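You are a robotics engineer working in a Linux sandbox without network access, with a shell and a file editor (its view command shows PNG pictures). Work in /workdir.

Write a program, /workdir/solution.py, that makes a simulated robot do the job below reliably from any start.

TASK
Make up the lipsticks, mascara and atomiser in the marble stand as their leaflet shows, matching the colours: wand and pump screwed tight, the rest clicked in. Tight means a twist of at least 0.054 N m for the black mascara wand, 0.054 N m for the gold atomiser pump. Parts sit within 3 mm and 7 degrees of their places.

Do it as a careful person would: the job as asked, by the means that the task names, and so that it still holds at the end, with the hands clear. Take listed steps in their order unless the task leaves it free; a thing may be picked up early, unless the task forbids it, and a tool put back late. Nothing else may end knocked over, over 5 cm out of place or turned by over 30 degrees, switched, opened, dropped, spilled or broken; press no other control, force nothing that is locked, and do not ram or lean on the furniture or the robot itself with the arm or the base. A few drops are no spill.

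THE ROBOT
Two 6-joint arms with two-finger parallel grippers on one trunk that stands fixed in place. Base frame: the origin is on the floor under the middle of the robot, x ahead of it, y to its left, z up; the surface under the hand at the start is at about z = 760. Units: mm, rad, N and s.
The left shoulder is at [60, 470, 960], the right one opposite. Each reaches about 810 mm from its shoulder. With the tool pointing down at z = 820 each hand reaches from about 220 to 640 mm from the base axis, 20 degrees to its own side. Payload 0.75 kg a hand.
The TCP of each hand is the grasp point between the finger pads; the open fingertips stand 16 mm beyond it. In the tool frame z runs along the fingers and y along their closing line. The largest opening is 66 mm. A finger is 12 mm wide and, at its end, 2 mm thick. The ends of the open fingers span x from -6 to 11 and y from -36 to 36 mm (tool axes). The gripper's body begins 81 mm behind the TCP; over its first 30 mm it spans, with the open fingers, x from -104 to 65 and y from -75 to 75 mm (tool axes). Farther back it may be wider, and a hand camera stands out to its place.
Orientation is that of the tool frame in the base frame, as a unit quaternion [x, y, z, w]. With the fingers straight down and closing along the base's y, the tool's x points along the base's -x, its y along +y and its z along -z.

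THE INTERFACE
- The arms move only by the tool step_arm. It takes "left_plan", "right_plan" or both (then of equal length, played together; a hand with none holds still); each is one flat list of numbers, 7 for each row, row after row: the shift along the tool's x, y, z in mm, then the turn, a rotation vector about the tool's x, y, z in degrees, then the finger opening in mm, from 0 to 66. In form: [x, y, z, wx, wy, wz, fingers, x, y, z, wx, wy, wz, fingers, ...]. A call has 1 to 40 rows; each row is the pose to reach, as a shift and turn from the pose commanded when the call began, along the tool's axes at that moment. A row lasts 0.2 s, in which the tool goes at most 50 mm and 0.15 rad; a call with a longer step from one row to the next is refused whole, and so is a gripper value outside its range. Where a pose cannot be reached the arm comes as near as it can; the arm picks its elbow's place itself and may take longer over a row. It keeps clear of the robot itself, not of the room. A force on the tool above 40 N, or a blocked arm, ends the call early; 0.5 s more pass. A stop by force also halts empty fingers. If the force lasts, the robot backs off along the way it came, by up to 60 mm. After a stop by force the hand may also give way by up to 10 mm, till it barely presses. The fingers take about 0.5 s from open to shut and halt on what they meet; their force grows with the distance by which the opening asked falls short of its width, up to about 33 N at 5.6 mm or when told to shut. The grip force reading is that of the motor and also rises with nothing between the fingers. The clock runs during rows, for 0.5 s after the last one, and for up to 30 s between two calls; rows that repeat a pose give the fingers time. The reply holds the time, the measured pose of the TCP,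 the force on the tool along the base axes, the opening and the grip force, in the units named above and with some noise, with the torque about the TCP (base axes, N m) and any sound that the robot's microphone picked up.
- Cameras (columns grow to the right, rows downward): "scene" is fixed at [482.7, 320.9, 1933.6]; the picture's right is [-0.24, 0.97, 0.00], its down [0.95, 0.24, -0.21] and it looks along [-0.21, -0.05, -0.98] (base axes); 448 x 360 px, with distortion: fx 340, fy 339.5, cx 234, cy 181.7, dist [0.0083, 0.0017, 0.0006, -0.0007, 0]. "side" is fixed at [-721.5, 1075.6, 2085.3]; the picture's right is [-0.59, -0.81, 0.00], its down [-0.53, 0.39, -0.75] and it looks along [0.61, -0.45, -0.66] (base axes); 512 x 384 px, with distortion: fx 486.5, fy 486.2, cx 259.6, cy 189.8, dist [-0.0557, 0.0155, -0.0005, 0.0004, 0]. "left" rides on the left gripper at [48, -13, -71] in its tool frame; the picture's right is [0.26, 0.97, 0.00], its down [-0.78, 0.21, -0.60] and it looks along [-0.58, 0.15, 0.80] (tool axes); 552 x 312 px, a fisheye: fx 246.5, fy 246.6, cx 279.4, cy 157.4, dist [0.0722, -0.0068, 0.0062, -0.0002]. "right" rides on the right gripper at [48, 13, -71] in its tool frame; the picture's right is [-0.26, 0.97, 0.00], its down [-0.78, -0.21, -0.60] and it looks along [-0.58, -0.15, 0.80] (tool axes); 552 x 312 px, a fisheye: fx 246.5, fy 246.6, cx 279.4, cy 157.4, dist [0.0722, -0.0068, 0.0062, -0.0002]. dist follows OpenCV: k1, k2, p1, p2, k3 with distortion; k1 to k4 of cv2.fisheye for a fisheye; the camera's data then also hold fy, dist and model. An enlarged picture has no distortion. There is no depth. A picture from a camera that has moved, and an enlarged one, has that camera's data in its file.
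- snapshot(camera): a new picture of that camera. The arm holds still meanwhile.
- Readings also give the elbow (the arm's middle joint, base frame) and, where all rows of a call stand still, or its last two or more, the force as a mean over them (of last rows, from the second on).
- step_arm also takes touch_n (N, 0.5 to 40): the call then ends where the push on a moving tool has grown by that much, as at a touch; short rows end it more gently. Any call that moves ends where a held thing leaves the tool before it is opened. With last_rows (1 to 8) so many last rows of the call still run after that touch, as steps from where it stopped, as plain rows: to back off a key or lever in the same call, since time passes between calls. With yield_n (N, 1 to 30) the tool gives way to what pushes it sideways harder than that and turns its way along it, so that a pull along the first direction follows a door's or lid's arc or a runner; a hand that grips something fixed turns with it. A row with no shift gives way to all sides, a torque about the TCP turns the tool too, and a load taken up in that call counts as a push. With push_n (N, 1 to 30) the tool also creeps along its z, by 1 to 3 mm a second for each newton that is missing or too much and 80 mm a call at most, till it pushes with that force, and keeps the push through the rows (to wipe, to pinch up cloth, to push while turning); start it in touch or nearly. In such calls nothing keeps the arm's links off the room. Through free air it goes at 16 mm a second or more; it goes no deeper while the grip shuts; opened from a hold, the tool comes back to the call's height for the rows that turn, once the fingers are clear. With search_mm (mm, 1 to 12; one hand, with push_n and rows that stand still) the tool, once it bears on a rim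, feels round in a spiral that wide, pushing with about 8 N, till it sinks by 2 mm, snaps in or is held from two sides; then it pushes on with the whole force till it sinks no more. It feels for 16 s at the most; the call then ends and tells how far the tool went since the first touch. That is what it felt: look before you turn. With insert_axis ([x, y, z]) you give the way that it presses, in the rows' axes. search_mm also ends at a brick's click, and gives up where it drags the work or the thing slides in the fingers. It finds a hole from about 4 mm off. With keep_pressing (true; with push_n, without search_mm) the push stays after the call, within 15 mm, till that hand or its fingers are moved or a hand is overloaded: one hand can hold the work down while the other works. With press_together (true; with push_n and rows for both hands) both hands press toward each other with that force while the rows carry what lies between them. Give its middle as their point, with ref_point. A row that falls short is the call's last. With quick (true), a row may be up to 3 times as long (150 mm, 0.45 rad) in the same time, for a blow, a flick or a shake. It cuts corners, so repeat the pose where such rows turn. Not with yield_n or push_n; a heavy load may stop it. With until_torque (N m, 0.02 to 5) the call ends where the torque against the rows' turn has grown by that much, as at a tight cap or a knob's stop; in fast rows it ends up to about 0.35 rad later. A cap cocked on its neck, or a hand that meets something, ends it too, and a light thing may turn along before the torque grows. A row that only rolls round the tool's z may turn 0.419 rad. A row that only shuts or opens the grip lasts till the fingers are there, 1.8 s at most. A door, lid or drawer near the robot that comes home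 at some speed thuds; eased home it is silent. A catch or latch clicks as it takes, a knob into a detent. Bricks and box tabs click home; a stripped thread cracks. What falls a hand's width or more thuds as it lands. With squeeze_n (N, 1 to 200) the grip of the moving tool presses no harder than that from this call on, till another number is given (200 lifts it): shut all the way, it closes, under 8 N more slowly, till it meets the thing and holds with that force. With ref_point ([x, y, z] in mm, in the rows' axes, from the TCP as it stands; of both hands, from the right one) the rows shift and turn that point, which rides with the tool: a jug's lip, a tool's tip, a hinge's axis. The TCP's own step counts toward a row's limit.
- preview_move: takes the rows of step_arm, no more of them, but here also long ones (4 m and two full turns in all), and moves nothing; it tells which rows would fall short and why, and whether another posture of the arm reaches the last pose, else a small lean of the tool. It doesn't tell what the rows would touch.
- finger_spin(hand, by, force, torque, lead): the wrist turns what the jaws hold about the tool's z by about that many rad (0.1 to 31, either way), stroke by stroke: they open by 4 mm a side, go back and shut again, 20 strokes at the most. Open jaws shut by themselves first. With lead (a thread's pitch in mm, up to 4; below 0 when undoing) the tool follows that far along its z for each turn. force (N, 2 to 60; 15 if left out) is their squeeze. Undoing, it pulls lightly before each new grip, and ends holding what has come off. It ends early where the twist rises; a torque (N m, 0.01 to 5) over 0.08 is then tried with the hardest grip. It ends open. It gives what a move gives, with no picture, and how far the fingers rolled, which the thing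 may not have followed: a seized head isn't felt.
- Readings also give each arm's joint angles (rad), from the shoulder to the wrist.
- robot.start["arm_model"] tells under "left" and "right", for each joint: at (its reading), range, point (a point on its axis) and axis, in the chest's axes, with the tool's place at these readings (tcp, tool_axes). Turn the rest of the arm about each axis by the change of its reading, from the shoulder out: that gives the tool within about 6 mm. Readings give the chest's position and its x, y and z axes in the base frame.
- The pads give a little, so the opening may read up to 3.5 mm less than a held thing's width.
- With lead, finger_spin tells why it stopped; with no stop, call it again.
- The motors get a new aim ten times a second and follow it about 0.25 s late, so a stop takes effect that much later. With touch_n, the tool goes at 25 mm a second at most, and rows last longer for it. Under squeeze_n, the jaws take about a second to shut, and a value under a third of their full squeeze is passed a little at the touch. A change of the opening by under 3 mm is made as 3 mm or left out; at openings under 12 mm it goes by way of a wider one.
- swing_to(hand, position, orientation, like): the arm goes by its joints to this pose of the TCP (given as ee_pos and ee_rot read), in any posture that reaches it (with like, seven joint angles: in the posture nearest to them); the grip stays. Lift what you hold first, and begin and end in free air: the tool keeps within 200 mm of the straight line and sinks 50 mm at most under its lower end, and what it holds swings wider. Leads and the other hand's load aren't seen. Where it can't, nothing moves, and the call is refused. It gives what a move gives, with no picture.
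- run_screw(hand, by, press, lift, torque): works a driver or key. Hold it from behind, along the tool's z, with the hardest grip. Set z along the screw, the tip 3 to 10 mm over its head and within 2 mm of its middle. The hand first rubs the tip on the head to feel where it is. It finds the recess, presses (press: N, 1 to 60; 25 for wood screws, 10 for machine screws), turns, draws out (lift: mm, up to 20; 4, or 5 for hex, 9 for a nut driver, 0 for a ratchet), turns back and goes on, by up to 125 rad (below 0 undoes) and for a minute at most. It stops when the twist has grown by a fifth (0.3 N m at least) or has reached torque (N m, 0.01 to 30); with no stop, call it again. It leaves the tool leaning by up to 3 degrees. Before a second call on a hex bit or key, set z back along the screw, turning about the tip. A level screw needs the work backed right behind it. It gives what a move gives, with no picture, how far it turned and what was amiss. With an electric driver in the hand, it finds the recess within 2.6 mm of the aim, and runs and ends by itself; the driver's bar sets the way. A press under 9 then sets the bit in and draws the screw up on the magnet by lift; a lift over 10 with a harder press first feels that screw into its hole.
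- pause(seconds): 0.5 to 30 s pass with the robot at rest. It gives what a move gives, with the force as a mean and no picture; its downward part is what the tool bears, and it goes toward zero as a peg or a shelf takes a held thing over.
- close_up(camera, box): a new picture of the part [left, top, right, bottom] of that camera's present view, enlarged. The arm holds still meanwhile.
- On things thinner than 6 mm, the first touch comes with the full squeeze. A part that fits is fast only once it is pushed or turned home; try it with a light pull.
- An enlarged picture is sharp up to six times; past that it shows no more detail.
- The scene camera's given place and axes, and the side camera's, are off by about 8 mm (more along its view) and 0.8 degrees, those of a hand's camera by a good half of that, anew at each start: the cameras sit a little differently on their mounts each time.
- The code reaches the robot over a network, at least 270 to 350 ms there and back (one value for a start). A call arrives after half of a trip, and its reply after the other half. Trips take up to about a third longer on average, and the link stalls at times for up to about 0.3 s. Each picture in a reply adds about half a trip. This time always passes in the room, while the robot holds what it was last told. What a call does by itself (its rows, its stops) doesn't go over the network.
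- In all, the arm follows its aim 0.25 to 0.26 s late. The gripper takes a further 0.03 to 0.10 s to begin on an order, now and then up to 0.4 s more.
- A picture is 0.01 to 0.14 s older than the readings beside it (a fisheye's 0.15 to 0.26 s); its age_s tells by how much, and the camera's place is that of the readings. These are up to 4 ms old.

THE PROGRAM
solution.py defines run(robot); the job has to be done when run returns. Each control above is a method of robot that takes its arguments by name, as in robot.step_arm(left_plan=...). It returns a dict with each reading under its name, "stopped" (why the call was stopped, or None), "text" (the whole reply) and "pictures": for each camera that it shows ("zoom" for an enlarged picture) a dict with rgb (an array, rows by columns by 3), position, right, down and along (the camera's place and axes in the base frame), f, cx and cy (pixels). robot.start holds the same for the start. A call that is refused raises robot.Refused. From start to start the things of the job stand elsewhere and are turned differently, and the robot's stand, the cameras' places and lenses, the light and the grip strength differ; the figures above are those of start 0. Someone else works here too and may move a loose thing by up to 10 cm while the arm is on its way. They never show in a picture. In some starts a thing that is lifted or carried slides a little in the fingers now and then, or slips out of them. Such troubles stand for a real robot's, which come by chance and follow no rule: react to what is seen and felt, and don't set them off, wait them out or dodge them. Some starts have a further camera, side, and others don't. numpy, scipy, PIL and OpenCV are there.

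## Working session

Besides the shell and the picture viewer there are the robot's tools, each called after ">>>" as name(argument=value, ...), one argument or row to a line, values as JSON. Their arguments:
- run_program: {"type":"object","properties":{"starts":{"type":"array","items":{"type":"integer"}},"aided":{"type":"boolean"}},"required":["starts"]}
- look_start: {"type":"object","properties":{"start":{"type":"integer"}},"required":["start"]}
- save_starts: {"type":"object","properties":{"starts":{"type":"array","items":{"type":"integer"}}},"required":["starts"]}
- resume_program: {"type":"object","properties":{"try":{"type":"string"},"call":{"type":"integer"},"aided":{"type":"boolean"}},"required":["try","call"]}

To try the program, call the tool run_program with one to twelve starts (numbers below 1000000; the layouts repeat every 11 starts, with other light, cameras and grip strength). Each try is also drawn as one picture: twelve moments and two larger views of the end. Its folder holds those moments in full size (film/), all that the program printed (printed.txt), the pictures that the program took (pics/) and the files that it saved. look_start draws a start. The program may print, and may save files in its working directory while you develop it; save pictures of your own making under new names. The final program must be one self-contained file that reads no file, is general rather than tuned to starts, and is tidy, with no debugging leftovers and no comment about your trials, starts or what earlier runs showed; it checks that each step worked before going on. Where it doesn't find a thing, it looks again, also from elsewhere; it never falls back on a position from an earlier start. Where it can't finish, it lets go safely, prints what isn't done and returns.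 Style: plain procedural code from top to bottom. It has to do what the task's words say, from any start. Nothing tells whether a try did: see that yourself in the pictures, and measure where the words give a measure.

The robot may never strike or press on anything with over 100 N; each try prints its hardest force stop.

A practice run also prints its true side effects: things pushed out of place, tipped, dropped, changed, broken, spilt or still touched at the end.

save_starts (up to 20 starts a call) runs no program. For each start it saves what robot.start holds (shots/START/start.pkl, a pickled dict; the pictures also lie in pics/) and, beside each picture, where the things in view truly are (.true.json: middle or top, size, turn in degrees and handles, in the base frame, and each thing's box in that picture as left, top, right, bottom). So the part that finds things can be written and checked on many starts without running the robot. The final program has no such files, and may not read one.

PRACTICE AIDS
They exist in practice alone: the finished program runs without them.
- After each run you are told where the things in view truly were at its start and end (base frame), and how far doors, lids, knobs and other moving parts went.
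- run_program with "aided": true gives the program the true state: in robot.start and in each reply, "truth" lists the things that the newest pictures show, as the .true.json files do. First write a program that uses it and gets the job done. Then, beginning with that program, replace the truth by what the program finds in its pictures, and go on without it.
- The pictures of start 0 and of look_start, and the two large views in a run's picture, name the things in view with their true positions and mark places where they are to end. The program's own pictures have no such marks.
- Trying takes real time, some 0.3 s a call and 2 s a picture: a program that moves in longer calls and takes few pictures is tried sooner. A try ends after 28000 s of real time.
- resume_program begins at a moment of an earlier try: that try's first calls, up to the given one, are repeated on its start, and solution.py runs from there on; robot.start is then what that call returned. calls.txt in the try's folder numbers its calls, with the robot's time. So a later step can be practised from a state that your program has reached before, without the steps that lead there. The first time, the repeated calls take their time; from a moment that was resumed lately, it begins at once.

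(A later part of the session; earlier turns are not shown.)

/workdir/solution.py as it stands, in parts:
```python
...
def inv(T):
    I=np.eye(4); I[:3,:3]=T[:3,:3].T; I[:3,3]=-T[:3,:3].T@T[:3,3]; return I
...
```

```bash
mkdir -p /workdir/src && cd /workdir/src && cat > 10_head.py <<'EOF'
"""Makes up the lipsticks, the mascara and the atomiser in the marble stand.

The right hand reaches the refill block and the left hand the stand, so each part is passed from one to the other.
Everything is measured by fitting the outlines of the known shapes to the hand cameras' pictures; one Kalman filter
holds the places of all things together with the errors of the arms' joint readings. Units: mm, rad, N.
"""
from types import SimpleNamespace

import cv2
import numpy as np
from scipy.spatial import ConvexHull
from scipy.spatial.transform import Rotation

# ---------------------------------------------------------------- the things

TABLE_Z = 760.0
HANDS = ('left', 'right')


def tier(half, bottom, top, colour, corner=None, half_y=None, at=(0, 0)):
    """An upright prism: round, or a rectangle with rounded corners."""
    return SimpleNamespace(half=np.array([half, half_y or half], float), bottom=bottom, top=top, colour=colour,
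                           round=corner is None, corner=half if corner is None else corner, at=np.array(at, float))


def lipstick(colour):
    return {f'{colour} case': [tier(11.95, 0, 38, colour, corner=1.5)],
            f'{colour} refill': [tier(7.9, 0, 42, 'gold'), tier(6.0, 42, 60, colour)],
            f'{colour} cover': [tier(11.2, 0, 43, colour)]}


SHAPES = {
    'block': [tier(112, 0, 13, 'wood', corner=6, half_y=85), tier(50, 13, 68, 'wood', corner=0.5, half_y=16, at=(58, 56))],
    'stand': [tier(120, 0, 34, 'marble', corner=8, half_y=32)],
    **lipstick('red'), **lipstick('purple'),
    'barrel': [tier(9.85, 0, 60, 'black', corner=1.5)],
    'neck': [tier(5.5, 0, 12, 'white'), tier(7.4, 12, 20, 'white')],
    'wand': [tier(3.0, 0, 48, 'black'), tier(10.3, 48, 90, 'black')],
    'flask': [tier(14, 0, 52, 'teal', corner=1.5), tier(7.17, 52, 62, 'teal')],
    'pump': [tier(2.0, 0, 44, 'white'), tier(10.4, 44, 58, 'gold'), tier(6.37, 58, 73, 'white')],
    'teal cover': [tier(10.3, 0, 22, 'teal')],
}
BORES = {'red case': 8.05, 'purple case': 8.05, 'barrel': 5.65, 'neck': 4.7, 'flask': 5.3}
POCKETS = {'red cover': (-87, -60, 5), 'purple refill': (-29, -60, 5), 'red case': (29, -60, 5), 'neck': (87, -60, 5),
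           'purple cover': (-87, -2, 5), 'red refill': (-29, -2, 5), 'teal cover': (29, -2, 5), 'flask': (87, -2, 5),
           'purple case': (-87, 56, 5), 'barrel': (-29, 56, 5), 'wand': (29, 56, 20), 'pump': (87, 56, 24)}
SOCKETS = {'red': (-90, 12.4), 'purple': (-30, 12.4), 'black': (30, 10.4), 'teal': (90, 14.4)}  # place, half width
DOT_Y, DOT_RADIUS = -23, 4.9

# ---------------------------------------------------------------- the robot

MOUNTS = {'left': ((48, -12.6, -71.45), (-0.54396, -0.41853, 1.2637)),  # the cameras in their tool frames
          'right': ((48, 12.6, -71.45), (-0.44845, -0.58215, 1.75987))}
JOINTS = [0, 1, 3, 4, 5, 6]  # the third reading belongs to no joint
FRICTION = np.array([.006, .013, .010, .004, .004, .006])  # how far each joint trails its command
SAG = np.array([0, .021, .005, 0, .002, 0])
OFFSET_SPREAD = np.array([.015, .02, .025, .03, .04, .03])  # the joints' true angles less their readings
PLAY_SPREAD = np.array([.0008, .001, .001, .003, .003, .003])  # the part of that which changes with each move
TIP_Z = 15.0

# The filter keeps six error terms for each of these.
SLOTS = {name: slice(6 * i, 6 * i + 6) for i, name in enumerate([*HANDS, 'left play', 'right play', *SHAPES])}
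TERMS = 6 * len(SLOTS)

world = SimpleNamespace()


class Trouble(Exception):
    """A step that could not be done."""


EOF
cat > 20_geometry.py <<'EOF'
# ---------------------------------------------------------------- geometry

def rigid(shift=(0, 0, 0), turn=(0, 0, 0)):
    pose = np.eye(4)
    pose[:3, :3] = cv2.Rodrigues(np.array(turn, float))[0]
    pose[:3, 3] = shift
    return pose


def upright(place, yaw=0.0):
    return rigid(place, (0, 0, yaw))


def inverse(pose):
    result = np.eye(4)
    result[:3, :3] = pose[:3, :3].T
    result[:3, 3] = -pose[:3, :3].T @ pose[:3, 3]
    return result


def carry(pose, points):
    return np.asarray(points, float) @ pose[:3, :3].T + pose[:3, 3]


def turn_of(matrix):
    return Rotation.from_matrix(matrix[:3, :3]).as_rotvec()


def yaw_of(pose):
    return np.arctan2(pose[1, 0] - pose[0, 1], pose[0, 0] + pose[1, 1])


def lean_of(pose):
    return np.arccos(np.clip(pose[2, 2], -1, 1))


def difference(goal, pose):
    """The shift and the turn, in base axes, that lead from pose to goal."""
    return np.r_[goal[:3, 3] - pose[:3, 3], turn_of(goal[:3, :3] @ pose[:3, :3].T)]


def raised(pose, height):
    return rigid((0, 0, height)) @ pose


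def pointing(place, yaw=0.0, tilt=0.0):
    """A tool pose with the fingers down, leaning by tilt toward the direction yaw, the camera behind them."""
    return upright(place, yaw) @ rigid(turn=(0, np.pi - tilt, 0))


def forward(hand, angles):
    """The tool's pose at these joint angles, and each joint's twist about the base's origin."""
    arm = world.arms[hand]
    chain, twists = np.eye(4), np.zeros((6, 6))
    for j in range(6):
        axis, point = chain[:3, :3] @ arm.axes[j], carry(chain, arm.points[j])
        twists[:, j] = np.r_[np.cross(point, axis), axis]
        link = rigid(turn=arm.axes[j] * (angles[j] - arm.zero[j]))
        link[:3, 3] = arm.points[j] - link[:3, :3] @ arm.points[j]
        chain = chain @ link
    return chain @ arm.tool, twists


def solve_joints(hand, goal, angles, free=range(6), weights=(1, 1, 1, 200, 200, 200)):
    """The joint angles near the given ones that bring the tool nearest to goal, and by how much they miss it."""
    angles, free, weights = np.array(angles), list(free), np.array(weights, float)
    for _ in range(40):
        pose, twists = forward(hand, angles)
        twists[:3] += np.cross(twists[3:].T, pose[:3, 3]).T
        error, rows = difference(goal, pose) * weights, twists[:, free] * weights[:, None]
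        step = np.linalg.solve(rows.T @ rows + 4 * np.eye(len(free)), rows.T @ error)
        angles[free] += step * min(1, 0.3 / (np.abs(step).max() + 1e-12))
        if np.abs(step).max() < 1e-5:
            break
    return angles, np.linalg.norm(error)


# ---------------------------------------------------------------- what is believed to be where

def true_angles(hand):
    arm = world.arms[hand]
    return arm.angles + arm.offsets + arm.play


def frame(name):
    """The pose of a hand or a thing, and the twist that each of the filter's terms gives it."""
    twists = np.zeros((6, TERMS))
    if name == 'table':
        return rigid((0, 0, TABLE_Z)), twists
    if name in HANDS:
        pose, joint_twists = forward(name, true_angles(name))
        twists[:, SLOTS[name]] = twists[:, SLOTS[name + ' play']] = joint_twists
        return pose, twists
    holder, local = world.places[name]
    pose, twists = frame(holder)
    pose = pose @ local
    axes = pose[:3, :3]
    twists[:, SLOTS[name]] = np.block([[axes, np.cross(pose[:3, 3], axes.T).T], [np.zeros((3, 3)), axes]])
    return pose, twists


def pose_of(name):
    return frame(name)[0]


def doubt(name, spread, pivot=0.0):
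    """Forgets how well a pose was known. Its turns are doubted about the height pivot on its axis."""
    lever = np.eye(6)
    lever[0, 4], lever[1, 3] = -pivot, pivot
    world.cov[SLOTS[name], :] = world.cov[:, SLOTS[name]] = 0
    world.cov[SLOTS[name], SLOTS[name]] = lever @ np.diag(np.square(spread)) @ lever.T


def put(name, holder, local, spread, pivot=0.0):
    world.places[name] = (holder, local)
    doubt(name, spread, pivot)


def correct(terms):
    for hand, arm in world.arms.items():
        arm.offsets = arm.offsets + terms[SLOTS[hand]]
        arm.play = arm.play + terms[SLOTS[hand + ' play']]
    for name, (holder, local) in world.places.items():
        world.places[name] = (holder, local @ rigid(*terms[SLOTS[name]].reshape(2, 3)))


def remember():
    return dict(world.places), world.cov.copy(), {hand: (arm.offsets, arm.play) for hand, arm in world.arms.items()}


def recall(belief):
    world.places, world.cov = dict(belief[0]), belief[1].copy()
    for hand, arm in world.arms.items():
        arm.offsets, arm.play = belief[2][hand]


def group(name):
    """A thing and all that it holds."""
    return [name] + [part for child, (holder, _) in world.places.items() if holder == name for part in group(child)]


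EOF
cat > 30_shapes.py <<'EOF'
# ---------------------------------------------------------------- outlines and solids
# An outline is an array with a row for each point: its place, then the direction of the edge there.

def line(start, end, count):
    start, end = np.array(start, float), np.array(end, float)
    along = (np.arange(count)[:, None] + 0.5) / count
    return np.hstack([start + (end - start) * along, np.tile((end - start) / np.linalg.norm(end - start), (count, 1))])


def circle(centre, radius, z):
    angles = np.linspace(0, 2 * np.pi, max(16, int(3 * radius)), endpoint=False)
    cos, sin = np.cos(angles), np.sin(angles)
    return np.column_stack([centre[0] + radius * cos, centre[1] + radius * sin, z + 0 * cos, -sin, cos, 0 * cos])


def rectangle(centre, half, z, corner):
    sides = []
    for along, across in ((0, 1), (1, 0)):
        run, out = np.eye(3)[along] * (half[along] - corner - 0.5), np.eye(3)[across] * half[across]
        count = int(2 * np.sqrt(half[along]))
        sides += [line(np.r_[centre, z] + side - run, np.r_[centre, z] + side + run, count + count // 2)
                  for side in (out, -out)]
    return np.vstack(sides)


def silhouette(prism, eye):
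    angles = (np.arange(4)[:, None] + np.linspace(0, 1, 13)) * np.pi / 2
    corners = np.array([[1, 1], [-1, 1], [-1, -1], [1, -1]])[:, None] * (prism.half - prism.corner)
    around = (corners + prism.corner * np.stack([np.cos(angles), np.sin(angles)], -1)).reshape(-1, 2) + prism.at
    ahead, rays = prism.at - eye[:2], around - eye[:2]
    bearing = np.arctan2(ahead[0] * rays[:, 1] - ahead[1] * rays[:, 0], rays @ ahead)
    count = int(np.clip((prism.top - prism.bottom) / 2.5, 3, 14))
    return np.vstack([line((*around[i], prism.bottom + 1), (*around[i], prism.top - 1), count)
                      for i in (bearing.argmin(), bearing.argmax())])


def outline(name, eye):
    """The edges of a thing in its own frame, for an eye at that place."""
    pieces = []
    for prism in SHAPES[name]:
        ends = [prism.top] if name in ('block', 'stand') else [prism.bottom, prism.top]
        pieces += [circle(prism.at, prism.half[0], z) if prism.round else rectangle(prism.at, prism.half, z, prism.corner)
                   for z in ends]
        if prism.bottom > 0 or name not in ('block', 'stand'):
            pieces.append(silhouette(prism, eye))
    top = SHAPES[name][-1].top
    if name in BORES:
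        pieces.append(circle((0, 0), BORES[name], top))
    if name == 'stand':
        for x, half in SOCKETS.values():
            pieces += [rectangle((x, 0), (half, half), top, 1), circle((x, DOT_Y), DOT_RADIUS, top)]
    return np.vstack(pieces)


def planes(prism):
    """The half spaces that bound a prism, a little inside its faces."""
    angles = np.arange(16) * np.pi / 8
    normals = np.column_stack([np.cos(angles), np.sin(angles)])
    reach = np.abs(normals) @ (prism.half - prism.corner) + 0.98 * prism.corner + normals @ prism.at - 0.25
    return np.vstack([np.column_stack([normals, np.zeros(16), -reach]),
                      [0, 0, 1, 0.25 - prism.top], [0, 0, -1, 0.25 + prism.bottom]])


def gripper_pieces(gap):
    """The gripper as frustums along its z: (x from, x to, y from, y to, z) at each end. The fingers come first."""
    finger = [((-1.2, 9, 0, 2.1, TIP_Z), (-18, 18, 4.5, 21.5, -30)), ((-18, 18, 4.5, 21.5, -30), (-28, 28, 4, 25, -38)),
              ((-28, 28, 4, 25, -38), (-28, 28, 5, 25, -80))]
    pieces = [[(x0, x1, side * (gap / 2 + y0), side * (gap / 2 + y1), z) for x0, x1, y0, y1, z in piece]
              for piece in finger for side in (1, -1)]
    boxes = [(-30, 30, -75, 75, -70, -105), (-45, 20, -40, 40, -105, -200), (-125, -45, -22, 22, -90, -150),
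             (36, 65, -28, 28, -58, -86)]
    return pieces + [[(*box[:4], box[4]), (*box[:4], box[5])] for box in boxes]


def finger_solids(gap):
    solids = []
    for piece in gripper_pieces(gap)[:6]:
        corners = [(x, y, z) for x0, x1, y0, y1, z in piece for x in (x0, x1) for y in (y0, y1)]
        solids.append(np.unique(ConvexHull(corners).equations.round(6), axis=0) - [0, 0, 0, 1.2])
    return solids


def finger_outline(gap):
    """The edges of the two fingers that the hand's own camera sees sharply."""
    y = gap / 2 - 0.06
    return np.vstack([line(np.multiply(start, (1, side, 1)), np.multiply(end, (1, side, 1)), count)
                      for side in (1, -1) for start, end, count in (
                          ((7.59, y, 15.04), (-0.2, y, 15.04), 10),
                          ((-1.72, y + 0.15, 13.54), (-15.73, y + 4.03, -24.96), 20),
                          ((8.8, y + 2.62, 13.84), (15.0, y + 15.96, -16.96), 20))])


def hidden(eye, points, solids):
    """Which of the points lie behind or in one of the convex solids."""
    result = np.zeros(len(points), bool)
    for solid in solids:
        start, slope = solid[:, :3] @ eye + solid[:, 3], (points - eye) @ solid[:, :3].T
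        crossing = -start / np.where(np.abs(slope) < 1e-9, 1e-9, slope)
        result |= np.where(slope <= -1e-9, crossing, 0).max(1) < np.where(slope > -1e-9, crossing, 1).min(1).clip(None, 1)
    return result


def distance_to(name, points):
    """How far the points, given in the base frame, lie outside a thing."""
    local = carry(inverse(pose_of(name)), points)
    distances = []
    for prism in SHAPES[name]:
        beyond = np.abs(local[:, :2] - prism.at) - (prism.half - prism.corner)
        aside = np.linalg.norm(beyond.clip(0), axis=1) - prism.corner
        distances.append(np.maximum(aside, np.maximum(local[:, 2] - prism.top, prism.bottom - local[:, 2])))
    return np.min(distances, axis=0)


def clearance(tool, gap, ignore):
    """The room that the gripper has at this pose. The body's counts half, as its shape is known less well."""
    steps = np.linspace(0, 1, 7)
    pieces = []
    for near, far in np.array(gripper_pieces(gap), float):
        slices = near + (far - near) * steps[:, None]
        pieces.append([(x0 + (x1 - x0) * a, y0 + (y1 - y0) * b, z)
                       for x0, x1, y0, y1, z in slices for a in steps for b in np.linspace(0, 1, 2 + int(abs(y1 - y0) / 10))])
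    points = carry(tool, np.vstack(pieces))
    room = np.min([points[:, 2] - TABLE_Z] + [distance_to(name, points) for name in world.places if name not in ignore], axis=0)
    room[sum(map(len, pieces[:2])):] /= 2
    return room.min()


EOF
cat > 40_vision.py <<'EOF'
# ---------------------------------------------------------------- fitting outlines to a picture

def project(view, points):
    """The pixels of points given in the camera's frame."""
    x, y, z = np.moveaxis(points, -1, 0)
    if view.get('model') == 'fisheye':
        radius = np.hypot(x, y) + 1e-9
        angle = np.arctan2(radius, z)
        scale = angle * np.polyval([*view['dist'][3::-1], 1], angle ** 2) / radius
    else:
        scale = 1 / np.maximum(z, 1e-3)
    return np.stack([view['cx'] + view['f'] * x * scale, view['cy'] + view.get('fy', view['f']) * y * scale], -1)


def in_picture(view, pixels, margin=3):
    height, width = view['rgb'].shape[:2]
    return np.all((pixels > margin) & (pixels < np.array([width, height]) - 1 - margin), axis=-1)


def sample(image, pixels):
    pixels = pixels.astype(np.float32)
    return cv2.remap(image, pixels[..., 0], pixels[..., 1], cv2.INTER_LINEAR, borderMode=cv2.BORDER_REPLICATE)


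def camera_of(hand):
    return pose_of(hand) @ world.arms[hand].mount


def edge_pixels(view, points, directions):
    """For edge points in the camera's frame: their pixels, the edges' normals there, and the pixels' derivatives."""
    pixels = project(view, points)
    slopes = np.stack([(project(view, points + 0.01 * step) - pixels) / 0.01 for step in np.eye(3)], -1)
    tangents = np.einsum('nij,nj->ni', slopes, directions)
    normals = tangents[:, ::-1] * [1, -1] / (np.linalg.norm(tangents, axis=1, keepdims=True) + 1e-12)
    return pixels, normals, slopes


def blocked(view, points):
    """Which of the points, given in the base frame, are hidden from the camera by a thing or a finger."""
    eye = camera_of(view['hand'])[:3, 3]
    solids = {name: [planes(prism) for prism in SHAPES[name]] for name in world.places}
    solids.update({hand: finger_solids(arm.gap) for hand, arm in world.arms.items()})
    result = np.zeros(len(points), bool)
    for name, pieces in solids.items():
        local = inverse(pose_of(name))
        result |= hidden(carry(local, eye), carry(local, points), pieces)
    return result


def expected_edges(view, names):
    """The edge points of these things that the view should show, and how they move with the filter's terms."""
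    tool, tool_twists = frame(view['hand'])
    camera = tool @ world.arms[view['hand']].mount
    frames = [frame(name) for name in names]
    outlines = [outline(name, carry(inverse(pose), camera[:3, 3])) for name, (pose, _) in zip(names, frames)]
    owners = np.repeat(np.arange(len(names)), [len(edges) for edges in outlines])
    points = np.vstack([carry(pose, edges[:, :3]) for edges, (pose, _) in zip(outlines, frames)])
    directions = np.vstack([edges[:, 3:] @ pose[:3, :3].T for edges, (pose, _) in zip(outlines, frames)])
    pixels, normals, slopes = edge_pixels(view, carry(inverse(camera), points), directions @ camera[:3, :3])
    seen = in_picture(view, pixels)
    seen[seen] = ~blocked(view, points[seen])
    slopes = slopes[seen] @ camera[:3, :3].T
    by_twist = np.concatenate([slopes, np.cross(points[seen, None], slopes)], axis=2)
    moves = by_twist @ np.array([twists - tool_twists for _, twists in frames])[owners[seen]]
    return SimpleNamespace(pixels=pixels[seen], normals=normals[seen], moves=moves, owners=owners[seen])


def find_edges(view, pixels, normals, reach):
    """How far along each normal the nearest strong edge lies, and how strong it is."""
    steps = np.arange(-reach - 1, reach + 1.01, 0.5)
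    along = normals[:, ::-1] * [1, -1]
    profile = sum(sample(view['smooth'], (pixels + k * along)[:, None] + steps[:, None] * normals[:, None])
                  for k in (-1, 0, 1)) / 3
    slope = np.linalg.norm(profile[:, 2:] - profile[:, :-2], axis=2)
    peaks = slope[:, 1:-1] * (slope[:, 1:-1] >= slope[:, :-2]) * (slope[:, 1:-1] > slope[:, 2:])
    best = (peaks * np.exp(-0.7 * (steps[2:-2] / reach) ** 2)).argmax(1)
    before, peak, after = (slope[np.arange(len(best)), best + k] for k in range(3))
    refined = 0.25 * (before - after) / np.minimum(before - 2 * peak + after, -1e-6)
    return steps[best + 2] + refined.clip(-0.5, 0.5), np.where(peaks.max(1) > 0, peak, 0)


def search_edges(view, names, spread):
    """The filter's terms that lay the outlines best on the picture's edges, moving them by about spread pixels."""
    edges = expected_edges(view, names)
    if len(edges.pixels) < 10:
        return np.zeros(TERMS)
    keep = slice(None, None, 1 + len(edges.pixels) // 300)
    pixels, normals, moves = edges.pixels[keep], edges.normals[keep], edges.moves[keep]
    root = np.linalg.cholesky(world.cov)
    _, sizes, modes = np.linalg.svd(moves.reshape(-1, TERMS) @ root / np.sqrt(len(pixels)), full_matrices=False)
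    modes = root @ modes[:8].T * np.minimum(1, spread * view['zoom'] / (sizes[:8] + 1e-9))
    moves = (moves @ modes).astype(np.float32)
    doubled = np.column_stack([normals[:, 0] ** 2 - normals[:, 1] ** 2, 2 * normals[:, 0] * normals[:, 1]])
    dx, dy = (cv2.Sobel(cv2.GaussianBlur(view['smooth'], (0, 0), 0.8), -1, *order) / 8 for order in ((1, 0), (0, 1)))
    grain = np.dstack([(dx * dx - dy * dy).sum(2), 2 * (dx * dy).sum(2)]) / ((dx * dx + dy * dy).sum(2) + 15)[..., None]
    random = np.random.default_rng(0)
    best = np.zeros((1, 8))
    for scatter, blur, count in ((1.2, 2.0, 4000), (0.5, 1.5, 1500), (0.3, 1.0, 1500), (0.15, 1.0, 1500), (0.08, 0.5, 1500)):
        trials = np.vstack([best, best[random.integers(len(best), size=count)] + random.normal(0, scatter, (count, 8))])
        places = pixels + (moves @ trials.T.astype(np.float32)).transpose(2, 0, 1)
        found = sample(cv2.GaussianBlur(grain, (0, 0), blur * view['zoom']), places)
        scores = np.einsum('tnk,nk->t', found, doubled) / len(pixels) - 0.002 * (trials ** 2).sum(1)
        best = trials[np.argsort(-scores)[:30]]
    return modes @ best[0]


def fit(view, names, spread=0):
    """Corrects the belief by the view. Gives, for each thing, the share of its outline that lies on an edge."""
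    total = search_edges(view, names, spread) if spread else np.zeros(TERMS)
    correct(total)
    prior = np.linalg.inv(world.cov)
    for reach in np.array([4, 3, 2, 1.5, 1.5]) * view['zoom']:
        edges = expected_edges(view, names)
        if len(edges.pixels) < 10:
            return dict.fromkeys([*names, 'all'], 0.0)
        offsets, strengths = find_edges(view, edges.pixels, edges.normals, reach)
        rows = np.einsum('ni,nik->nk', edges.normals, edges.moves)
        step = np.zeros(TERMS)
        for power in (1, 1, 2, 2):
            misfits = offsets - rows @ step
            weights = np.clip(strengths / 6, 0, 1) ** 2 / (1 + (misfits / (0.3 * reach)) ** 2) ** power / view['zoom'] ** 2
            information = prior + (rows.T * weights) @ rows
            step = np.linalg.solve(information, (rows.T * weights) @ offsets - prior @ total)
        correct(step)
        total = total + step
    world.cov = np.linalg.inv(information)
    world.cov = (world.cov + world.cov.T) / 2
    good = (np.abs(offsets - rows @ step) < 0.6 * view['zoom']) & (strengths > 2.5)
    shares = {name: good[edges.owners == i].sum() / max(12, np.sum(edges.owners == i)) for i, name in enumerate(names)}
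    return {**shares, 'all': good.sum() / max(30, len(good))}


def as_view(picture, hand):
    smooth = cv2.GaussianBlur(picture['rgb'].astype(np.float32), (0, 0), 0.7)
    return {**picture, 'hand': hand, 'smooth': smooth, 'zoom': max(1.0, np.sqrt(picture['f'] / 250))}


def calibrate_mount(hand, views):
    """Finds how the camera sits on its hand from views of the empty fingers, each given with their gap."""
    nominal = inverse(rigid(*MOUNTS[hand]))
    across = np.arange(-9, 9.1)
    shifts = np.stack(np.meshgrid(across, across, np.arange(-14, 14.1, 2)), -1).reshape(-1, 3)
    scores = 0
    for view, gap in views:
        edges = finger_outline(gap)
        points = carry(nominal, edges[:, :3])
        pixels, normals, _ = edge_pixels(view, points, edges[:, 3:] @ nominal[:3, :3].T)
        outward = pixels - np.repeat(pixels.reshape(2, -1, 2).mean(1), len(pixels) // 2, axis=0)
        normals *= np.sign((outward * normals).sum(1))[:, None]
        light, places = np.log(view['smooth'].max(2) + 15), project(view, points + shifts[:, None])
        scores += np.clip(sample(light, places + 2 * normals) - sample(light, places - 2 * normals), -0.5, 0.6).mean(1)
    error, prior = np.r_[shifts[scores.argmax()], 0, 0, 0], 1 / np.square([3, 3, 5, .005, .005, .005])
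    for reach in (4, 3, 2, 2, 2):
        to_camera = rigid(error[:3], error[3:]) @ nominal
        information, pull = np.diag(prior), -prior * error
        for view, gap in views:
            edges = finger_outline(gap)
            points = carry(to_camera, edges[:, :3])
            pixels, normals, slopes = edge_pixels(view, points, edges[:, 3:] @ to_camera[:3, :3].T)
            offsets, strengths = find_edges(view, pixels, normals, reach)
            weights = (np.clip(strengths / 10, 0, 1) / (1 + (offsets / (0.4 * reach)) ** 2)) ** 2
            rows = np.einsum('ni,nik->nk', normals, slopes)
            rows = np.hstack([rows, np.cross(points, rows)])
            information += (rows.T * weights) @ rows
            pull += (rows.T * weights) @ offsets
        error += np.linalg.solve(information, pull)
    world.arms[hand].mount = inverse(rigid(error[:3], error[3:]) @ nominal)


# ---------------------------------------------------------------- finding things by their colours

def colour_masks(view):
    """Where the view shows each colour, judged against the white table."""
    image = view['smooth']
    dimmest = image.min(2)
    low, high = np.percentile(dimmest[dimmest > 0.3 * np.percentile(dimmest, 97)], [40, 90])
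    white = np.median(image[(dimmest >= low) & (dimmest <= high)], axis=0)
    hue, saturation, value = cv2.split(cv2.cvtColor(image / white.astype(np.float32), cv2.COLOR_RGB2HSV))

    def near(middle, width):
        return np.abs((hue - middle + 180) % 360 - 180) < width

    return {'white': (saturation < .08) & (value > .55),
            'marble': near(20, 28) & (saturation >= .08) & (saturation < .33) & (value > .5),
            'wood': near(26, 14) & (saturation >= .33) & (value > .12),
            'black': (value < .33) & (saturation * value < .06),
            'gold': near(40, 12) & (saturation > .45) & (value > .3),
            'red': near(356, 14) & (saturation > .45) & (value > .2),
            'purple': near(283, 30) & (saturation > .25) & (saturation * value > .08),
            'teal': near(178, 22) & (saturation > .3) & (saturation * value > .1)}


def colour_probes(name):
    """Points in the frame of the block or the stand, with the colour expected there and a weight."""
    base = SHAPES[name][0]
    rim = [rectangle((0, 0), base.half + margin, base.top, 0)[::2, :3] for margin in (-6, 10)]
    probes = [(point, base.colour, 1.0) for point in rim[0]] + [(point, base.colour, -1.0) for point in rim[1]]
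    if name == 'stand':
        for colour, (x, _) in SOCKETS.items():
            probes += [((x, DOT_Y, base.top), colour, 4.0), ((x, 0, base.top), 'white', -2.0)]
    for part in group(name)[1:]:
        prism = SHAPES[part][-1]
        inside = carry(inverse(pose_of(name)) @ pose_of(part), (0, 0, prism.top - 8))
        probes.append((inside, prism.colour, 4.0))
    return probes


def colour_search(view, probes, yaws, count):
    """The places and turns on the table at which the probes meet their colours best."""
    cell, margin = 4.0, 40
    camera = camera_of(view['hand'])
    grid = np.stack(np.meshgrid(np.arange(60, 900, cell), np.arange(-540, 620, cell), indexing='ij'), -1)
    masks, layers = colour_masks(view), {}
    for point, colour, _ in probes:
        key = (colour, round(point[2] / 4) * 4)
        if key not in layers:
            pixels = project(view, carry(inverse(camera), np.dstack([grid, np.full(grid.shape[:2], TABLE_Z + key[1])])))
            layer = sample(masks[colour].astype(np.float32), pixels) * in_picture(view, pixels)
            layers[key] = cv2.GaussianBlur(layer.astype(np.float32), (0, 0), 0.8)
    rows, columns = np.subtract(grid.shape[:2], 2 * margin)
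    scores = np.zeros((len(yaws), rows, columns), np.float32)
    for score, yaw in zip(scores, yaws):
        turned = carry(upright((0, 0, 0), yaw), [point for point, _, _ in probes])
        for (i, j), (point, colour, weight) in zip(np.round(turned[:, :2] / cell).astype(int) + margin, probes):
            score += weight * layers[colour, round(point[2] / 4) * 4][i:i + rows, j:j + columns]
    found = []
    for _ in range(count):
        k, i, j = np.unravel_index(scores.argmax(), scores.shape)
        found.append(upright((*grid[i + margin, j + margin], 0), yaws[k]))
        scores[np.cos(yaws - yaws[k]) > np.cos(0.3), max(0, i - 4):i + 5, max(0, j - 4):j + 5] = -np.inf
    return found


def find_fixture(view, name):
    """Looks for the block or the stand anywhere in the view. Tells whether it was found."""
    before, best = remember(), (0.0, None)
    for local in colour_search(view, colour_probes(name), np.radians(np.arange(0, 360, 4)), 4):
        put(name, 'table', local, (30, 30, 0.5, .001, .001, 0.2))
        share = fit(view, group(name), spread=4)['all']
        if share > best[0]:
            best = (share, remember())
        recall(before)
        if share > 0.65:
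            break
    if best[0] > 0.45:
        recall(best[1])
    return best[0] > 0.45


EOF
cat > 50_motion.py <<'EOF'
# ---------------------------------------------------------------- moving

def set_up(robot):
    start = robot.start
    chest = np.eye(4)
    chest[:3, :3], chest[:3, 3] = np.transpose(start['chest axes']), start['chest position']
    world.robot, world.arms, world.places, world.cov = robot, {}, {}, np.eye(TERMS)
    for hand in HANDS:
        model = start['arm_model'][hand]
        axes = np.array(model['axis'])[JOINTS] @ chest[:3, :3].T
        world.arms[hand] = SimpleNamespace(
            axes=axes / np.linalg.norm(axes, axis=1, keepdims=True), points=carry(chest, np.array(model['point'])[JOINTS]),
            zero=np.array(model['at'])[JOINTS], limits=np.array(model['range'])[JOINTS],
            tool=chest @ rigid(model['tcp'], turn_of(np.transpose(model['tool_axes']))), mount=rigid(*MOUNTS[hand]),
            angles=np.array(start[f'{hand}_joint angles'])[JOINTS], offsets=np.zeros(6), play=np.zeros(6), lag=np.zeros(6),
            gap=start[f'{hand}_finger_gap'], opening=start[f'{hand}_finger_gap'])
        doubt(hand, OFFSET_SPREAD)
        doubt(hand + ' play', PLAY_SPREAD)
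    for name in ('block', 'stand'):
        put(name, 'table', upright((0, 0, -2000)), np.ones(6))  # out of the way until it is found
    for name, pocket in POCKETS.items():
        put(name, 'block', upright(pocket), (0.3, 0.3, 0.2, .005, .005, .01))


def take_reading(reply):
    """Notes the arms' readings. What is known of a joint's error fades as the joint moves."""
    for hand, arm in world.arms.items():
        angles = np.array(reply[f'{hand}_joint angles'])[JOINTS]
        moved = np.abs(angles - arm.angles)
        kept = np.exp(-moved / 0.03)
        slot = SLOTS[hand + ' play']
        world.cov[slot, :] *= kept[:, None]
        world.cov[:, slot] *= kept
        world.cov[slot, slot] += np.diag((1 - kept ** 2) * PLAY_SPREAD ** 2 + 0.0003 ** 2 * (moved.max() > 0))
        world.cov[SLOTS[hand], SLOTS[hand]] += np.eye(6) * 0.001 ** 2 * moved.max()
        arm.angles, arm.play, arm.gap = angles, arm.play * kept, reply[f'{hand}_finger_gap']
        arm.lag = arm.lag * 1.0
    return reply


EOF
cat > /workdir/src/build.sh <<'EOF'
#!/bin/sh
# usage: build.sh [extra dev files]
cd /workdir/src && cat [1-9]0_*.py "$@" > /workdir/solution.py && cat [1-9]0_*.py > /workdir/dev/core.py
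EOF
chmod +x build.sh; cat [1-9]0_*.py > ../dev/core.py
cat > ../dev/dbg.py <<'EOF'
import core, pickle, time, sys, json, glob
from core import *
np.set_printoptions(suppress=True, linewidth=200, precision=2)
def draw(view,names,k=2):
    e=expected_edges(view,names)
    im=cv2.resize(view['rgb'][:,:,::-1],None,fx=k,fy=k,interpolation=cv2.INTER_CUBIC)
    if len(e.pixels):
        off,st=find_edges(view,e.pixels,e.normals,1.5*view['zoom'])
        for uv,r,s in zip(e.pixels,off,st):
            cv2.circle(im,tuple(np.round(((uv+.5)*k-.5)*16).astype(int).tolist()),14,(0,255,0) if abs(r)<0.6*view['zoom'] and s>2.5 else (255,0,255),-1,cv2.LINE_AA,4)
    return im
def tile(ims,c,path='/tmp/m.png'):
    H=max(i.shape[0] for i in ims);W=max(i.shape[1] for i in ims)
    ims=[np.pad(i,((0,H-i.shape[0]),(0,W-i.shape[1]),(0,0))) for i in ims]; ims+=[ims[0]*0]*(-len(ims)%c)
    cv2.imwrite(path,np.vstack([np.hstack(ims[r:r+c]) for r in range(0,len(ims),c)]))
EOF
cat > ../dev/t1.py <<'EOF'
from dbg import *
ims=[]
for st in (1,2,3):
    log=pickle.load(open(f'../runs/006_start{st}/log.pkl','rb')); S=log[0][1]; set_up(SimpleNamespace(start=S))
    tr={t['name']:t for t in S['truth']}
    for hand,name,tn in (('left','stand','marble stand'),('right','block','refill block')):
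        L=[]
        for tag,r,c in log:
            if 'left_ee_pos' in r: last=r
            if tag=='snap' and c[0]==hand: L.append((as_view(r['pictures'][hand],hand),last))
        calibrate_mount(hand,[(v,r[hand+'_finger_gap']) for v,r in L if r[hand+'_finger_gap']>15][:4])
        print(st,hand,world.arms[hand].mount[:3,3])
        for i,(v,r) in enumerate(L):
            take_reading(r); t=time.time()
            if i==0:
                print('fk check',pose_of(hand)[:3,3]-r[hand+'_ee_pos'])
                print('found',find_fixture(v,name),time.time()-t); ims.append(draw(v,group(name),1.4)); continue
            a=inverse(pose_of(name))@pose_of(hand); s=fit(v,group(name),spread=10 if i<3 else 0); b=inverse(pose_of(name))@pose_of(hand)
            d=difference(b,a); print(i,round(s['all'],2),d[:3],np.degrees(d[3:]),pose_of(hand)[:3,3].round(),round(time.time()-t,2))
        print(pose_of(name)[:3,3],np.degrees(yaw_of(pose_of(name))),tr[tn]['centre'],tr[tn]['yaw'],np.degrees(world.arms[hand].offsets))
tile(ims,2)
EOF
cd ../dev && python3 t1.py
```

```text
1 left [ 50.19  -9.52 -67.78]
fk check [ 0.24  0.05 -0.1 ]
found True 0.20933151245117188
1 0.93 [-0.04  0.13 -0.09] [ 0.19  0.01 -0.03] [406. 216. 862.] 0.08
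2 0.95 [-0.28 -0.68  0.08] [ 0.02 -0.04 -0.06] [423. 170. 854.] 0.09
3 0.96 [-0.39 -0.24 -0.56] [ 0.03  0.05 -0.07] [406. 103. 859.] 0.04
4 0.96 [-1.41  0.11 -0.17] [-0.04  0.35  0.15] [421. 122. 859.] 0.04
5 0.9 [0.55 0.26 0.28] [ 0.06 -0.18  0.06] [420. 162. 844.] 0.04
6 0.96 [ 0.17 -0.56 -0.32] [-0.07 -0.01 -0.07] [410. 100. 878.] 0.04
7 0.97 [ 0.26 -0.55  0.04] [ 0.   0.  -0.1] [428.  84. 867.] 0.04
8 0.93 [ 0.31 -0.14  0.05] [ 0.01 -0.06 -0.02] [418. 211. 874.] 0.04
9 0.95 [ 0.04 -0.22 -0.29] [-0.04 -0.    0.02] [410. 160. 891.] 0.04
10 0.92 [0.26 0.52 0.2 ] [ 0.07 -0.08  0.03] [422. 202. 847.] 0.04
11 0.95 [-0.36 -0.9   0.1 ] [-0.17  0.1  -0.04] [394. 217. 896.] 0.04
12 0.92 [-0.13  0.52 -0.2 ] [0.06 0.03 0.03] [397.  81. 881.] 0.04
13 0.97 [-0.41  0.28  0.36] [0.05 0.07 0.03] [395. 109. 874.] 0.04
14 0.97 [-0.22 -0.23 -0.69] [-0.04  0.09 -0.06] [393. 153. 896.] 0.04
15 0.98 [-0.08  0.34  0.44] [ 0.04 -0.04  0.12] [384. 183. 901.] 0.04
[435.54 164.14 760.08] -68.662097154494 [422.0, 166.0, 777.0] -68.0 [-0.01  0.35 -0.52  0.18 -3.31  0.56]
1 right [ 41.99  11.97 -64.76]
fk check [0.03 0.23 0.19]
found True 0.31987905502319336
1 0.65 [-1.98  2.89  1.27] [0.08 0.66 0.01] [333. -98. 901.] 0.17
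2 0.75 [-0.27 -0.4   0.16] [-0.04  0.09 -0.04] [ 369. -163.  911.] 0.14
3 0.73 [ 0.08 -0.1  -0.29] [ 0.   -0.02  0.05] [ 355. -175.  926.] 0.09
4 0.67 [-0.19 -0.29 -0.08] [-0.06  0.02 -0.03] [ 367. -142.  946.] 0.09
5 0.71 [-0.01 -0.53  0.29] [-0.12  0.06  0.02] [ 349. -129.  906.] 0.1
6 0.74 [ 0.04  0.28 -0.03] [ 0.11 -0.05  0.08] [ 345. -175.  905.] 0.09
7 0.71 [ 0.26  0.05 -0.03] [-0.   -0.05 -0.01] [ 337. -147.  918.] 0.09
8 0.65 [-0.58  0.05 -0.2 ] [0.04 0.08 0.18] [363. -97. 935.] 0.1
9 0.66 [ 0.51  0.01 -0.06] [-0.06 -0.01 -0.16] [ 350. -174.  902.] 0.09
10 0.68 [-0.06  0.09  0.37] [ 0.04  0.05 -0.02] [ 348. -127.  942.] 0.09
11 0.72 [-0.08 -0.63  0.18] [-0.17  0.05 -0.11] [ 370. -120.  948.] 0.09
12 0.62 [-0.43 -0.11 -0.3 ] [-0.02  0.03  0.03] [ 335. -135.  899.] 0.09
13 0.69 [-0.15  0.23  0.17] [0.06 0.09 0.04] [ 374. -152.  939.] 0.1
14 0.79 [ 0.11 -0.46 -0.45] [-0.08 -0.06  0.  ] [ 387. -144.  911.] 0.1
15 0.75 [ 0.3   0.55 -0.18] [ 0.06 -0.08  0.04] [ 374. -167.  908.] 0.08
[401.64 -91.06 760.06] -80.66247542368265 [409.0, -100.0, 794.0] -82.0 [-0.12 -0.25  0.37  3.66 -0.35 -1.84]
2 left [ 50.37 -13.88 -72.26]
fk check [ 0.1  -0.73 -0.13]
found True 0.21291327476501465
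1 0.88 [0.63 0.01 0.02] [ 0.14 -0.05  0.05] [442. 276. 860.] 0.08
2 0.96 [0.22 1.05 0.29] [ 0.11  0.03 -0.03] [458. 230. 853.] 0.1
3 0.94 [ 0.44 -0.22 -0.5 ] [-0.   -0.09 -0.09] [444. 164. 859.] 0.04
4 0.95 [-0.79  0.77 -0.39] [0.05 0.25 0.11] [458. 184. 858.] 0.04
5 0.88 [ 0.45 -0.36 -0.1 ] [ 0.01 -0.03 -0.03] [456. 224. 843.] 0.04
6 0.93 [0.16 0.23 0.11] [ 0.06 -0.07 -0.  ] [449. 162. 878.] 0.04
7 0.96 [-0.31 -0.24 -0.08] [-0.01  0.07 -0.09] [465. 145. 868.] 0.04
8 0.9 [0.3  0.15 0.47] [ 0.08 -0.06 -0.06] [454. 275. 872.] 0.04
9 0.92 [-0.05  0.2  -0.25] [ 0.03 -0.01  0.05] [446. 223. 890.] 0.04
10 0.96 [-0.18 -0.12 -0.29] [-0.03  0.04 -0.05] [458. 264. 845.] 0.04
11 0.91 [-0.31 -0.34  0.37] [-0.07  0.05  0.05] [430. 279. 896.] 0.04
12 0.93 [-0.09  0.24 -0.2 ] [ 0.01 -0.01  0.04] [436. 142. 880.] 0.04
13 0.96 [-0.51  0.35  0.15] [0.03 0.06 0.08] [435. 171. 872.] 0.04
14 0.99 [-0.09  0.04 -0.18] [-0.    0.02 -0.01] [430. 215. 896.] 0.04
15 0.98 [ 0.19 -0.23  0.14] [-0.01 -0.03 -0.06] [424. 244. 901.] 0.04
[471.83 220.85 760.01] -70.93267582833323 [462.0, 220.0, 777.0] -71.0 [ 0.01  0.42 -0.49 -1.05 -1.62 -1.23]
2 right [ 44.5   15.85 -70.23]
fk check [ 0.14 -0.49 -0.51]
found True 0.3116796016693115
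1 0.84 [-3.83  3.26  0.2 ] [-0.26  1.1  -0.11] [359. -82. 902.] 0.16
2 0.8 [ 1.44 -0.24 -1.19] [ 0.04 -0.26  0.02] [ 398. -149.  909.] 0.15
3 0.78 [ 0.49  0.07 -0.57] [ 0.02 -0.06 -0.  ] [ 385. -161.  925.] 0.09
4 0.81 [-0.23  0.    0.14] [0.07 0.04 0.05] [ 396. -128.  943.] 0.1
5 0.82 [-0.51 -0.61  0.53] [-0.13  0.24  0.06] [ 378. -115.  904.] 0.1
6 0.76 [ 0.19 -0.39 -0.52] [ 0.01 -0.04  0.  ] [ 372. -162.  904.] 0.09
7 0.82 [-0.72 -0.24  0.09] [-0.01  0.15  0.09] [ 364. -133.  918.] 0.09
8 0.78 [ 0.6   0.34 -0.08] [ 0.05 -0.13 -0.  ] [393. -82. 934.] 0.1
9 0.82 [ 0.22 -0.67 -0.69] [-0.17 -0.09 -0.01] [ 378. -158.  899.] 0.09
10 0.82 [-0.33  0.15  0.44] [ 0.05  0.12 -0.01] [ 379. -111.  943.] 0.09
11 0.81 [0.5  0.19 0.06] [ 0.02 -0.09 -0.02] [ 400. -106.  947.] 0.09
12 0.78 [-0.21  0.36  0.03] [ 0.01  0.06 -0.06] [ 364. -119.  899.] 0.09
13 0.83 [-0.09 -0.09  0.05] [-0.    0.   -0.01] [ 401. -139.  938.] 0.09
14 0.82 [ 0.02 -0.46 -0.84] [-0.1  -0.05 -0.01] [ 414. -130.  909.] 0.09
15 0.81 [-0.1   0.23  0.32] [ 0.02  0.06 -0.02] [ 404. -152.  909.] 0.08
[430.41 -79.89 760.08] -101.19107999108519 [432.0, -81.0, 794.0] -101.0 [-0.09 -0.09 -0.07  1.23  0.18 -4.34]
3 left [ 48.48 -18.91 -67.08]
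fk check [0.31 0.22 0.  ]
found True 0.19186043739318848
1 0.8 [-0.65  0.2   0.47] [ 0.01 -0.22 -0.01] [445. 244. 860.] 0.08
2 0.85 [-0.23  0.61 -0.25] [ 0.05  0.04 -0.08] [460. 198. 853.] 0.07
3 0.95 [-0.03 -0.66 -0.24] [ 0.09 -0.03 -0.05] [446. 132. 857.] 0.04
4 0.95 [-0.71  0.2  -0.63] [-0.01  0.23 -0.04] [462. 151. 857.] 0.04
5 0.9 [-0.   -0.08 -0.57] [ 0.02 -0.07  0.07] [460. 193. 842.] 0.04
6 0.89 [ 0.17 -0.36  0.42] [-0.03 -0.   -0.1 ] [452. 130. 877.] 0.04
7 0.87 [1.01 0.78 1.09] [ 0.12 -0.09 -0.08] [467. 115. 867.] 0.04
8 0.94 [0.01 0.53 0.12] [ 0.07 -0.09  0.15] [456. 243. 872.] 0.04
9 0.87 [-0.02  0.05 -0.31] [ 0.02 -0.03  0.04] [448. 189. 890.] 0.04
10 0.91 [ 0.22 -0.06  0.04] [ 0.   -0.02 -0.01] [458. 233. 845.] 0.04
11 0.92 [-0.35 -0.18 -0.05] [-0.04  0.06  0.03] [430. 246. 894.] 0.04
12 0.85 [ 0.18 -0.13 -0.3 ] [ 0.04  0.05 -0.2 ] [437. 112. 880.] 0.04
13 0.84 [-0.4   0.37  0.36] [ 0.09  0.09 -0.03] [437. 143. 872.] 0.04
14 0.96 [-0.12 -0.12 -0.06] [-0.03  0.02  0.03] [431. 184. 893.] 0.04
15 0.94 [-0.72  0.23  0.24] [0.03 0.1  0.09] [424. 215. 899.] 0.03
[471.03 189.27 760.09] -92.379366151595 [465.0, 187.0, 777.0] -93.0 [-0.02 -0.04  0.19 -1.07 -1.65 -0.71]
3 right [ 44.11  11.61 -66.3 ]
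fk check [-0.51 -0.08  0.06]
found True 0.2949693202972412
1 0.8 [-0.63 -1.43  0.46] [-0.14  0.14  0.17] [ 355. -103.  902.] 0.16
2 0.77 [ 1.19 -0.57 -0.15] [-0.01 -0.07 -0.04] [ 390. -167.  910.] 0.14
3 0.75 [-0.2  -0.19 -0.32] [-0.04  0.12 -0.04] [ 379. -179.  922.] 0.09
4 0.78 [-0.35 -0.17  0.6 ] [0.05 0.1  0.01] [ 391. -144.  940.] 0.09
5 0.8 [ 0.57 -0.28 -0.32] [-0.11 -0.08  0.03] [ 373. -132.  904.] 0.1
6 0.76 [-0.23 -0.3  -0.29] [0.02 0.01 0.05] [ 364. -177.  901.] 0.09
7 0.84 [-0.43  0.37 -0.  ] [ 0.07  0.12 -0.08] [ 357. -147.  915.] 0.09
8 0.76 [-0.   -0.02  0.41] [0.07 0.   0.04] [387. -98. 933.] 0.1
9 0.8 [ 0.06 -0.25 -0.54] [-0.08 -0.01 -0.04] [ 371. -172.  899.] 0.1
10 0.83 [-0.36 -0.28  0.44] [0.   0.11 0.07] [ 371. -127.  938.] 0.09
11 0.84 [ 0.49  0.51 -0.3 ] [ 0.06 -0.1  -0.05] [ 393. -123.  947.] 0.09
12 0.78 [ 0.37  0.17 -0.36] [ 0.02 -0.11  0.03] [ 358. -136.  896.] 0.1
13 0.8 [-0.02 -0.08  0.37] [-0.06  0.05 -0.07] [ 395. -154.  938.] 0.09
14 0.83 [-0.83 -0.77 -0.2 ] [-0.15  0.15  0.14] [ 410. -144.  909.] 0.09
15 0.81 [0.21 0.33 0.01] [ 0.   -0.   -0.05] [ 398. -170.  906.] 0.08
[419.57 -88.47 760.1 ] -103.97836563855618 [431.0, -91.0, 794.0] -104.0 [-0.09  0.18 -0.23  1.06  2.87 -0.8 ]
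```

```bash
cd /workdir/src && python3 - <<'EOF'
s=open('50_motion.py').read()
s=s.replace("offsets=np.zeros(6), play=np.zeros(6), lag=np.zeros(6),","offsets=np.zeros(6), play=np.zeros(6),\n            lead=np.zeros(6), friction=FRICTION.copy(),")
s=s.replace("        arm.lag = arm.lag * 1.0\n","")
s+='''def joints_for(hand, goal, near=None):
    """The joint angles for a tool pose, or None where it is out of easy reach."""
    angles, miss = solve_joints(hand, goal, true_angles(hand) if near is None else near)
    angles[[3, 5]] = (angles[[3, 5]] + np.pi) % (2 * np.pi) - np.pi
    low, high = world.arms[hand].limits.T
    easy = miss < 0.5 and np.all(angles > low + 0.15) and np.all(angles < high - 0.15) and angles[2] > ELBOW_BENT
    return angles if easy else None


def run_path(hand, path, **options):
    """Sends the arm through these true joint angles. Each joint's command leads it by what friction holds it back."""
    arm = world.arms[hand]
    start, readings = true_angles(hand), arm.angles
    command = readings - SAG + arm.lead
    origin = inverse(forward(hand, command)[0])
    aim, lead, heading, rows = start.copy(), arm.lead.copy(), np.zeros(6), [np.zeros(6)]
    for angles in path:
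        going = np.abs(angles - aim) > 0.001
        heading = np.where(going, np.sign(angles - aim), heading)
        aim, lead = np.where(going, angles, aim), np.where(going, heading * arm.friction, lead)
        step = origin @ forward(hand, readings + aim - start - SAG + lead)[0]
        rows.append(np.r_[step[:3, 3], np.degrees(turn_of(step))])
    plan = [value for row in rows[1:] + rows[-1:] for value in (*row.tolist(), float(arm.opening))]
    reply = take_reading(world.robot.step_arm(**{f'{hand}_plan': plan}, **options))
    moved = arm.angles - readings
    left_over = lead + aim - start - moved
    followed = (moved * heading > 0.002) & (reply['stopped'] is None)
    if np.abs(aim - start).max() < 0.1:
        turned_back = followed & (heading * arm.lead < -0.5 * arm.friction)
        arm.friction += np.where(turned_back, 0.2 * (heading * left_over - arm.friction), 0).clip(-0.002, 0.002)
    arm.lead = np.where(followed, heading * arm.friction, left_over.clip(-arm.friction, arm.friction))
    return reply


def move(hand, *goals, speed=25.0, **options):
    """Moves the tool along straight lines through the goals, at about speed mm a row."""
    angles, path = true_angles(hand), []
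    for goal in goals:
        place, target = forward(hand, angles)[0][:3, 3], joints_for(hand, goal, angles)
        if target is None:
            raise Trouble(f'the {hand} hand cannot reach {goal[:3, 3].round()}')
        count = int(np.ceil(max(np.linalg.norm(goal[:3, 3] - place) / speed, np.abs(target - angles).max() / 0.075)))
        for share in 0.5 - 0.5 * np.cos(np.pi * np.arange(1, count + 1) / max(count, 1)):
            between = angles + (target - angles) * share
            pose = forward(hand, between)[0]
            pose[:3, 3] = place + (goal[:3, 3] - place) * share
            path.append(solve_joints(hand, pose, between)[0])
        angles = target
    for first in range(0, len(path), 19):
        reply = run_path(hand, path[first:first + 19], **options)
        if reply['stopped']:
            break
    return reply


def settle(hand, goal, tolerance=1.0, tries=4):
    """Corrects the tool's pose until it is within tolerance of the goal."""
    for _ in range(tries):
        error = difference(goal, pose_of(hand))
        if np.linalg.norm(error * [1, 1, 0.6, 50, 50, 50]) < tolerance:
            return True
        move(hand, goal, speed=5)
    return False


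def grip(hand, opening, **options):
    world.arms[hand].opening = opening
    return take_reading(world.robot.step_arm(**{f'{hand}_plan': [0.0] * 6 + [float(opening)]}, **options))


def take_view(hand, close=False):
    if close:
        return as_view(world.robot.close_up(camera=hand, box=[180, 30, 380, 230])['pictures']['zoom'], hand)
    return as_view(world.robot.snapshot(camera=hand)['pictures'][hand], hand)


'''
open('50_motion.py','w').write(s)
s=open('10_head.py').read()
s=s.replace("TIP_Z = 15.0\n","ELBOW_BENT = 0.45  # a straighter arm moves too roughly\nTIP_Z = 15.0\n")
open('10_head.py','w').write(s)
EOF
cat [1-9]0_*.py > ../dev/core.py; cd ../dev; cat > t2.py <<'EOF'
from dbg import *
S=pickle.load(open('../shots/0/start.pkl','rb')); set_up(SimpleNamespace(start=S))
for h in HANDS:
    q=true_angles(h)
    for el in (0.03,0.2,0.3,0.45,0.6,0.8):
        q[2]=el; T=forward(h,q)[0]; w=carry(T,(0,0,-200)); print(h,el,np.linalg.norm(w-[60,470 if h=='left' else -470,960]))
for yaw in range(-180,180,45):
    print(yaw,joints_for('right',pointing((400,-100,820),np.radians(yaw))),joints_for('left',pointing((450,180,820),np.radians(yaw))))
print(pointing((0,0,0),0,0.3))
EOF
python3 t2.py
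```

```text
left 0.03 603.859333114293
left 0.2 605.9716472196083
left 0.3 605.1701385184939
left 0.45 601.1336844751297
left 0.6 593.7177965283825
left 0.8 578.6478473860599
right 0.03 603.8023297092905
right 0.2 605.8999550690605
right 0.3 605.0900443331174
right 0.45 601.0413735689756
right 0.6 593.6137934827753
right 0.8 578.5291844118246
-180 [ 0.83  0.68  1.36 -0.    1.1  -2.31] [ 0.64  0.63  1.46 -0.    1.05 -2.5 ]
-135 None [ 0.64  0.63  1.46 -0.    1.06 -1.72]
-90 [0.83 0.68 1.36 0.   1.1  2.4 ] [ 0.64  0.63  1.46 -0.    1.06 -0.93]
-45 [0.83 0.68 1.36 0.   1.1  1.61] [ 0.64  0.63  1.46 -0.    1.06 -0.15]
0 [0.83 0.68 1.36 0.   1.1  0.83] [0.64 0.63 1.46 0.   1.06 0.64]
45 [0.83 0.68 1.36 0.   1.1  0.04] [0.64 0.63 1.46 0.   1.06 1.42]
90 [ 0.83  0.68  1.36 -0.    1.1  -0.74] [0.64 0.63 1.46 0.   1.05 2.21]
135 [ 0.83  0.68  1.36 -0.    1.1  -1.53] None
[[-0.96  0.    0.3   0.  ]
 [ 0.    1.    0.    0.  ]
 [-0.3   0.   -0.96  0.  ]
 [ 0.    0.    0.    1.  ]]
```

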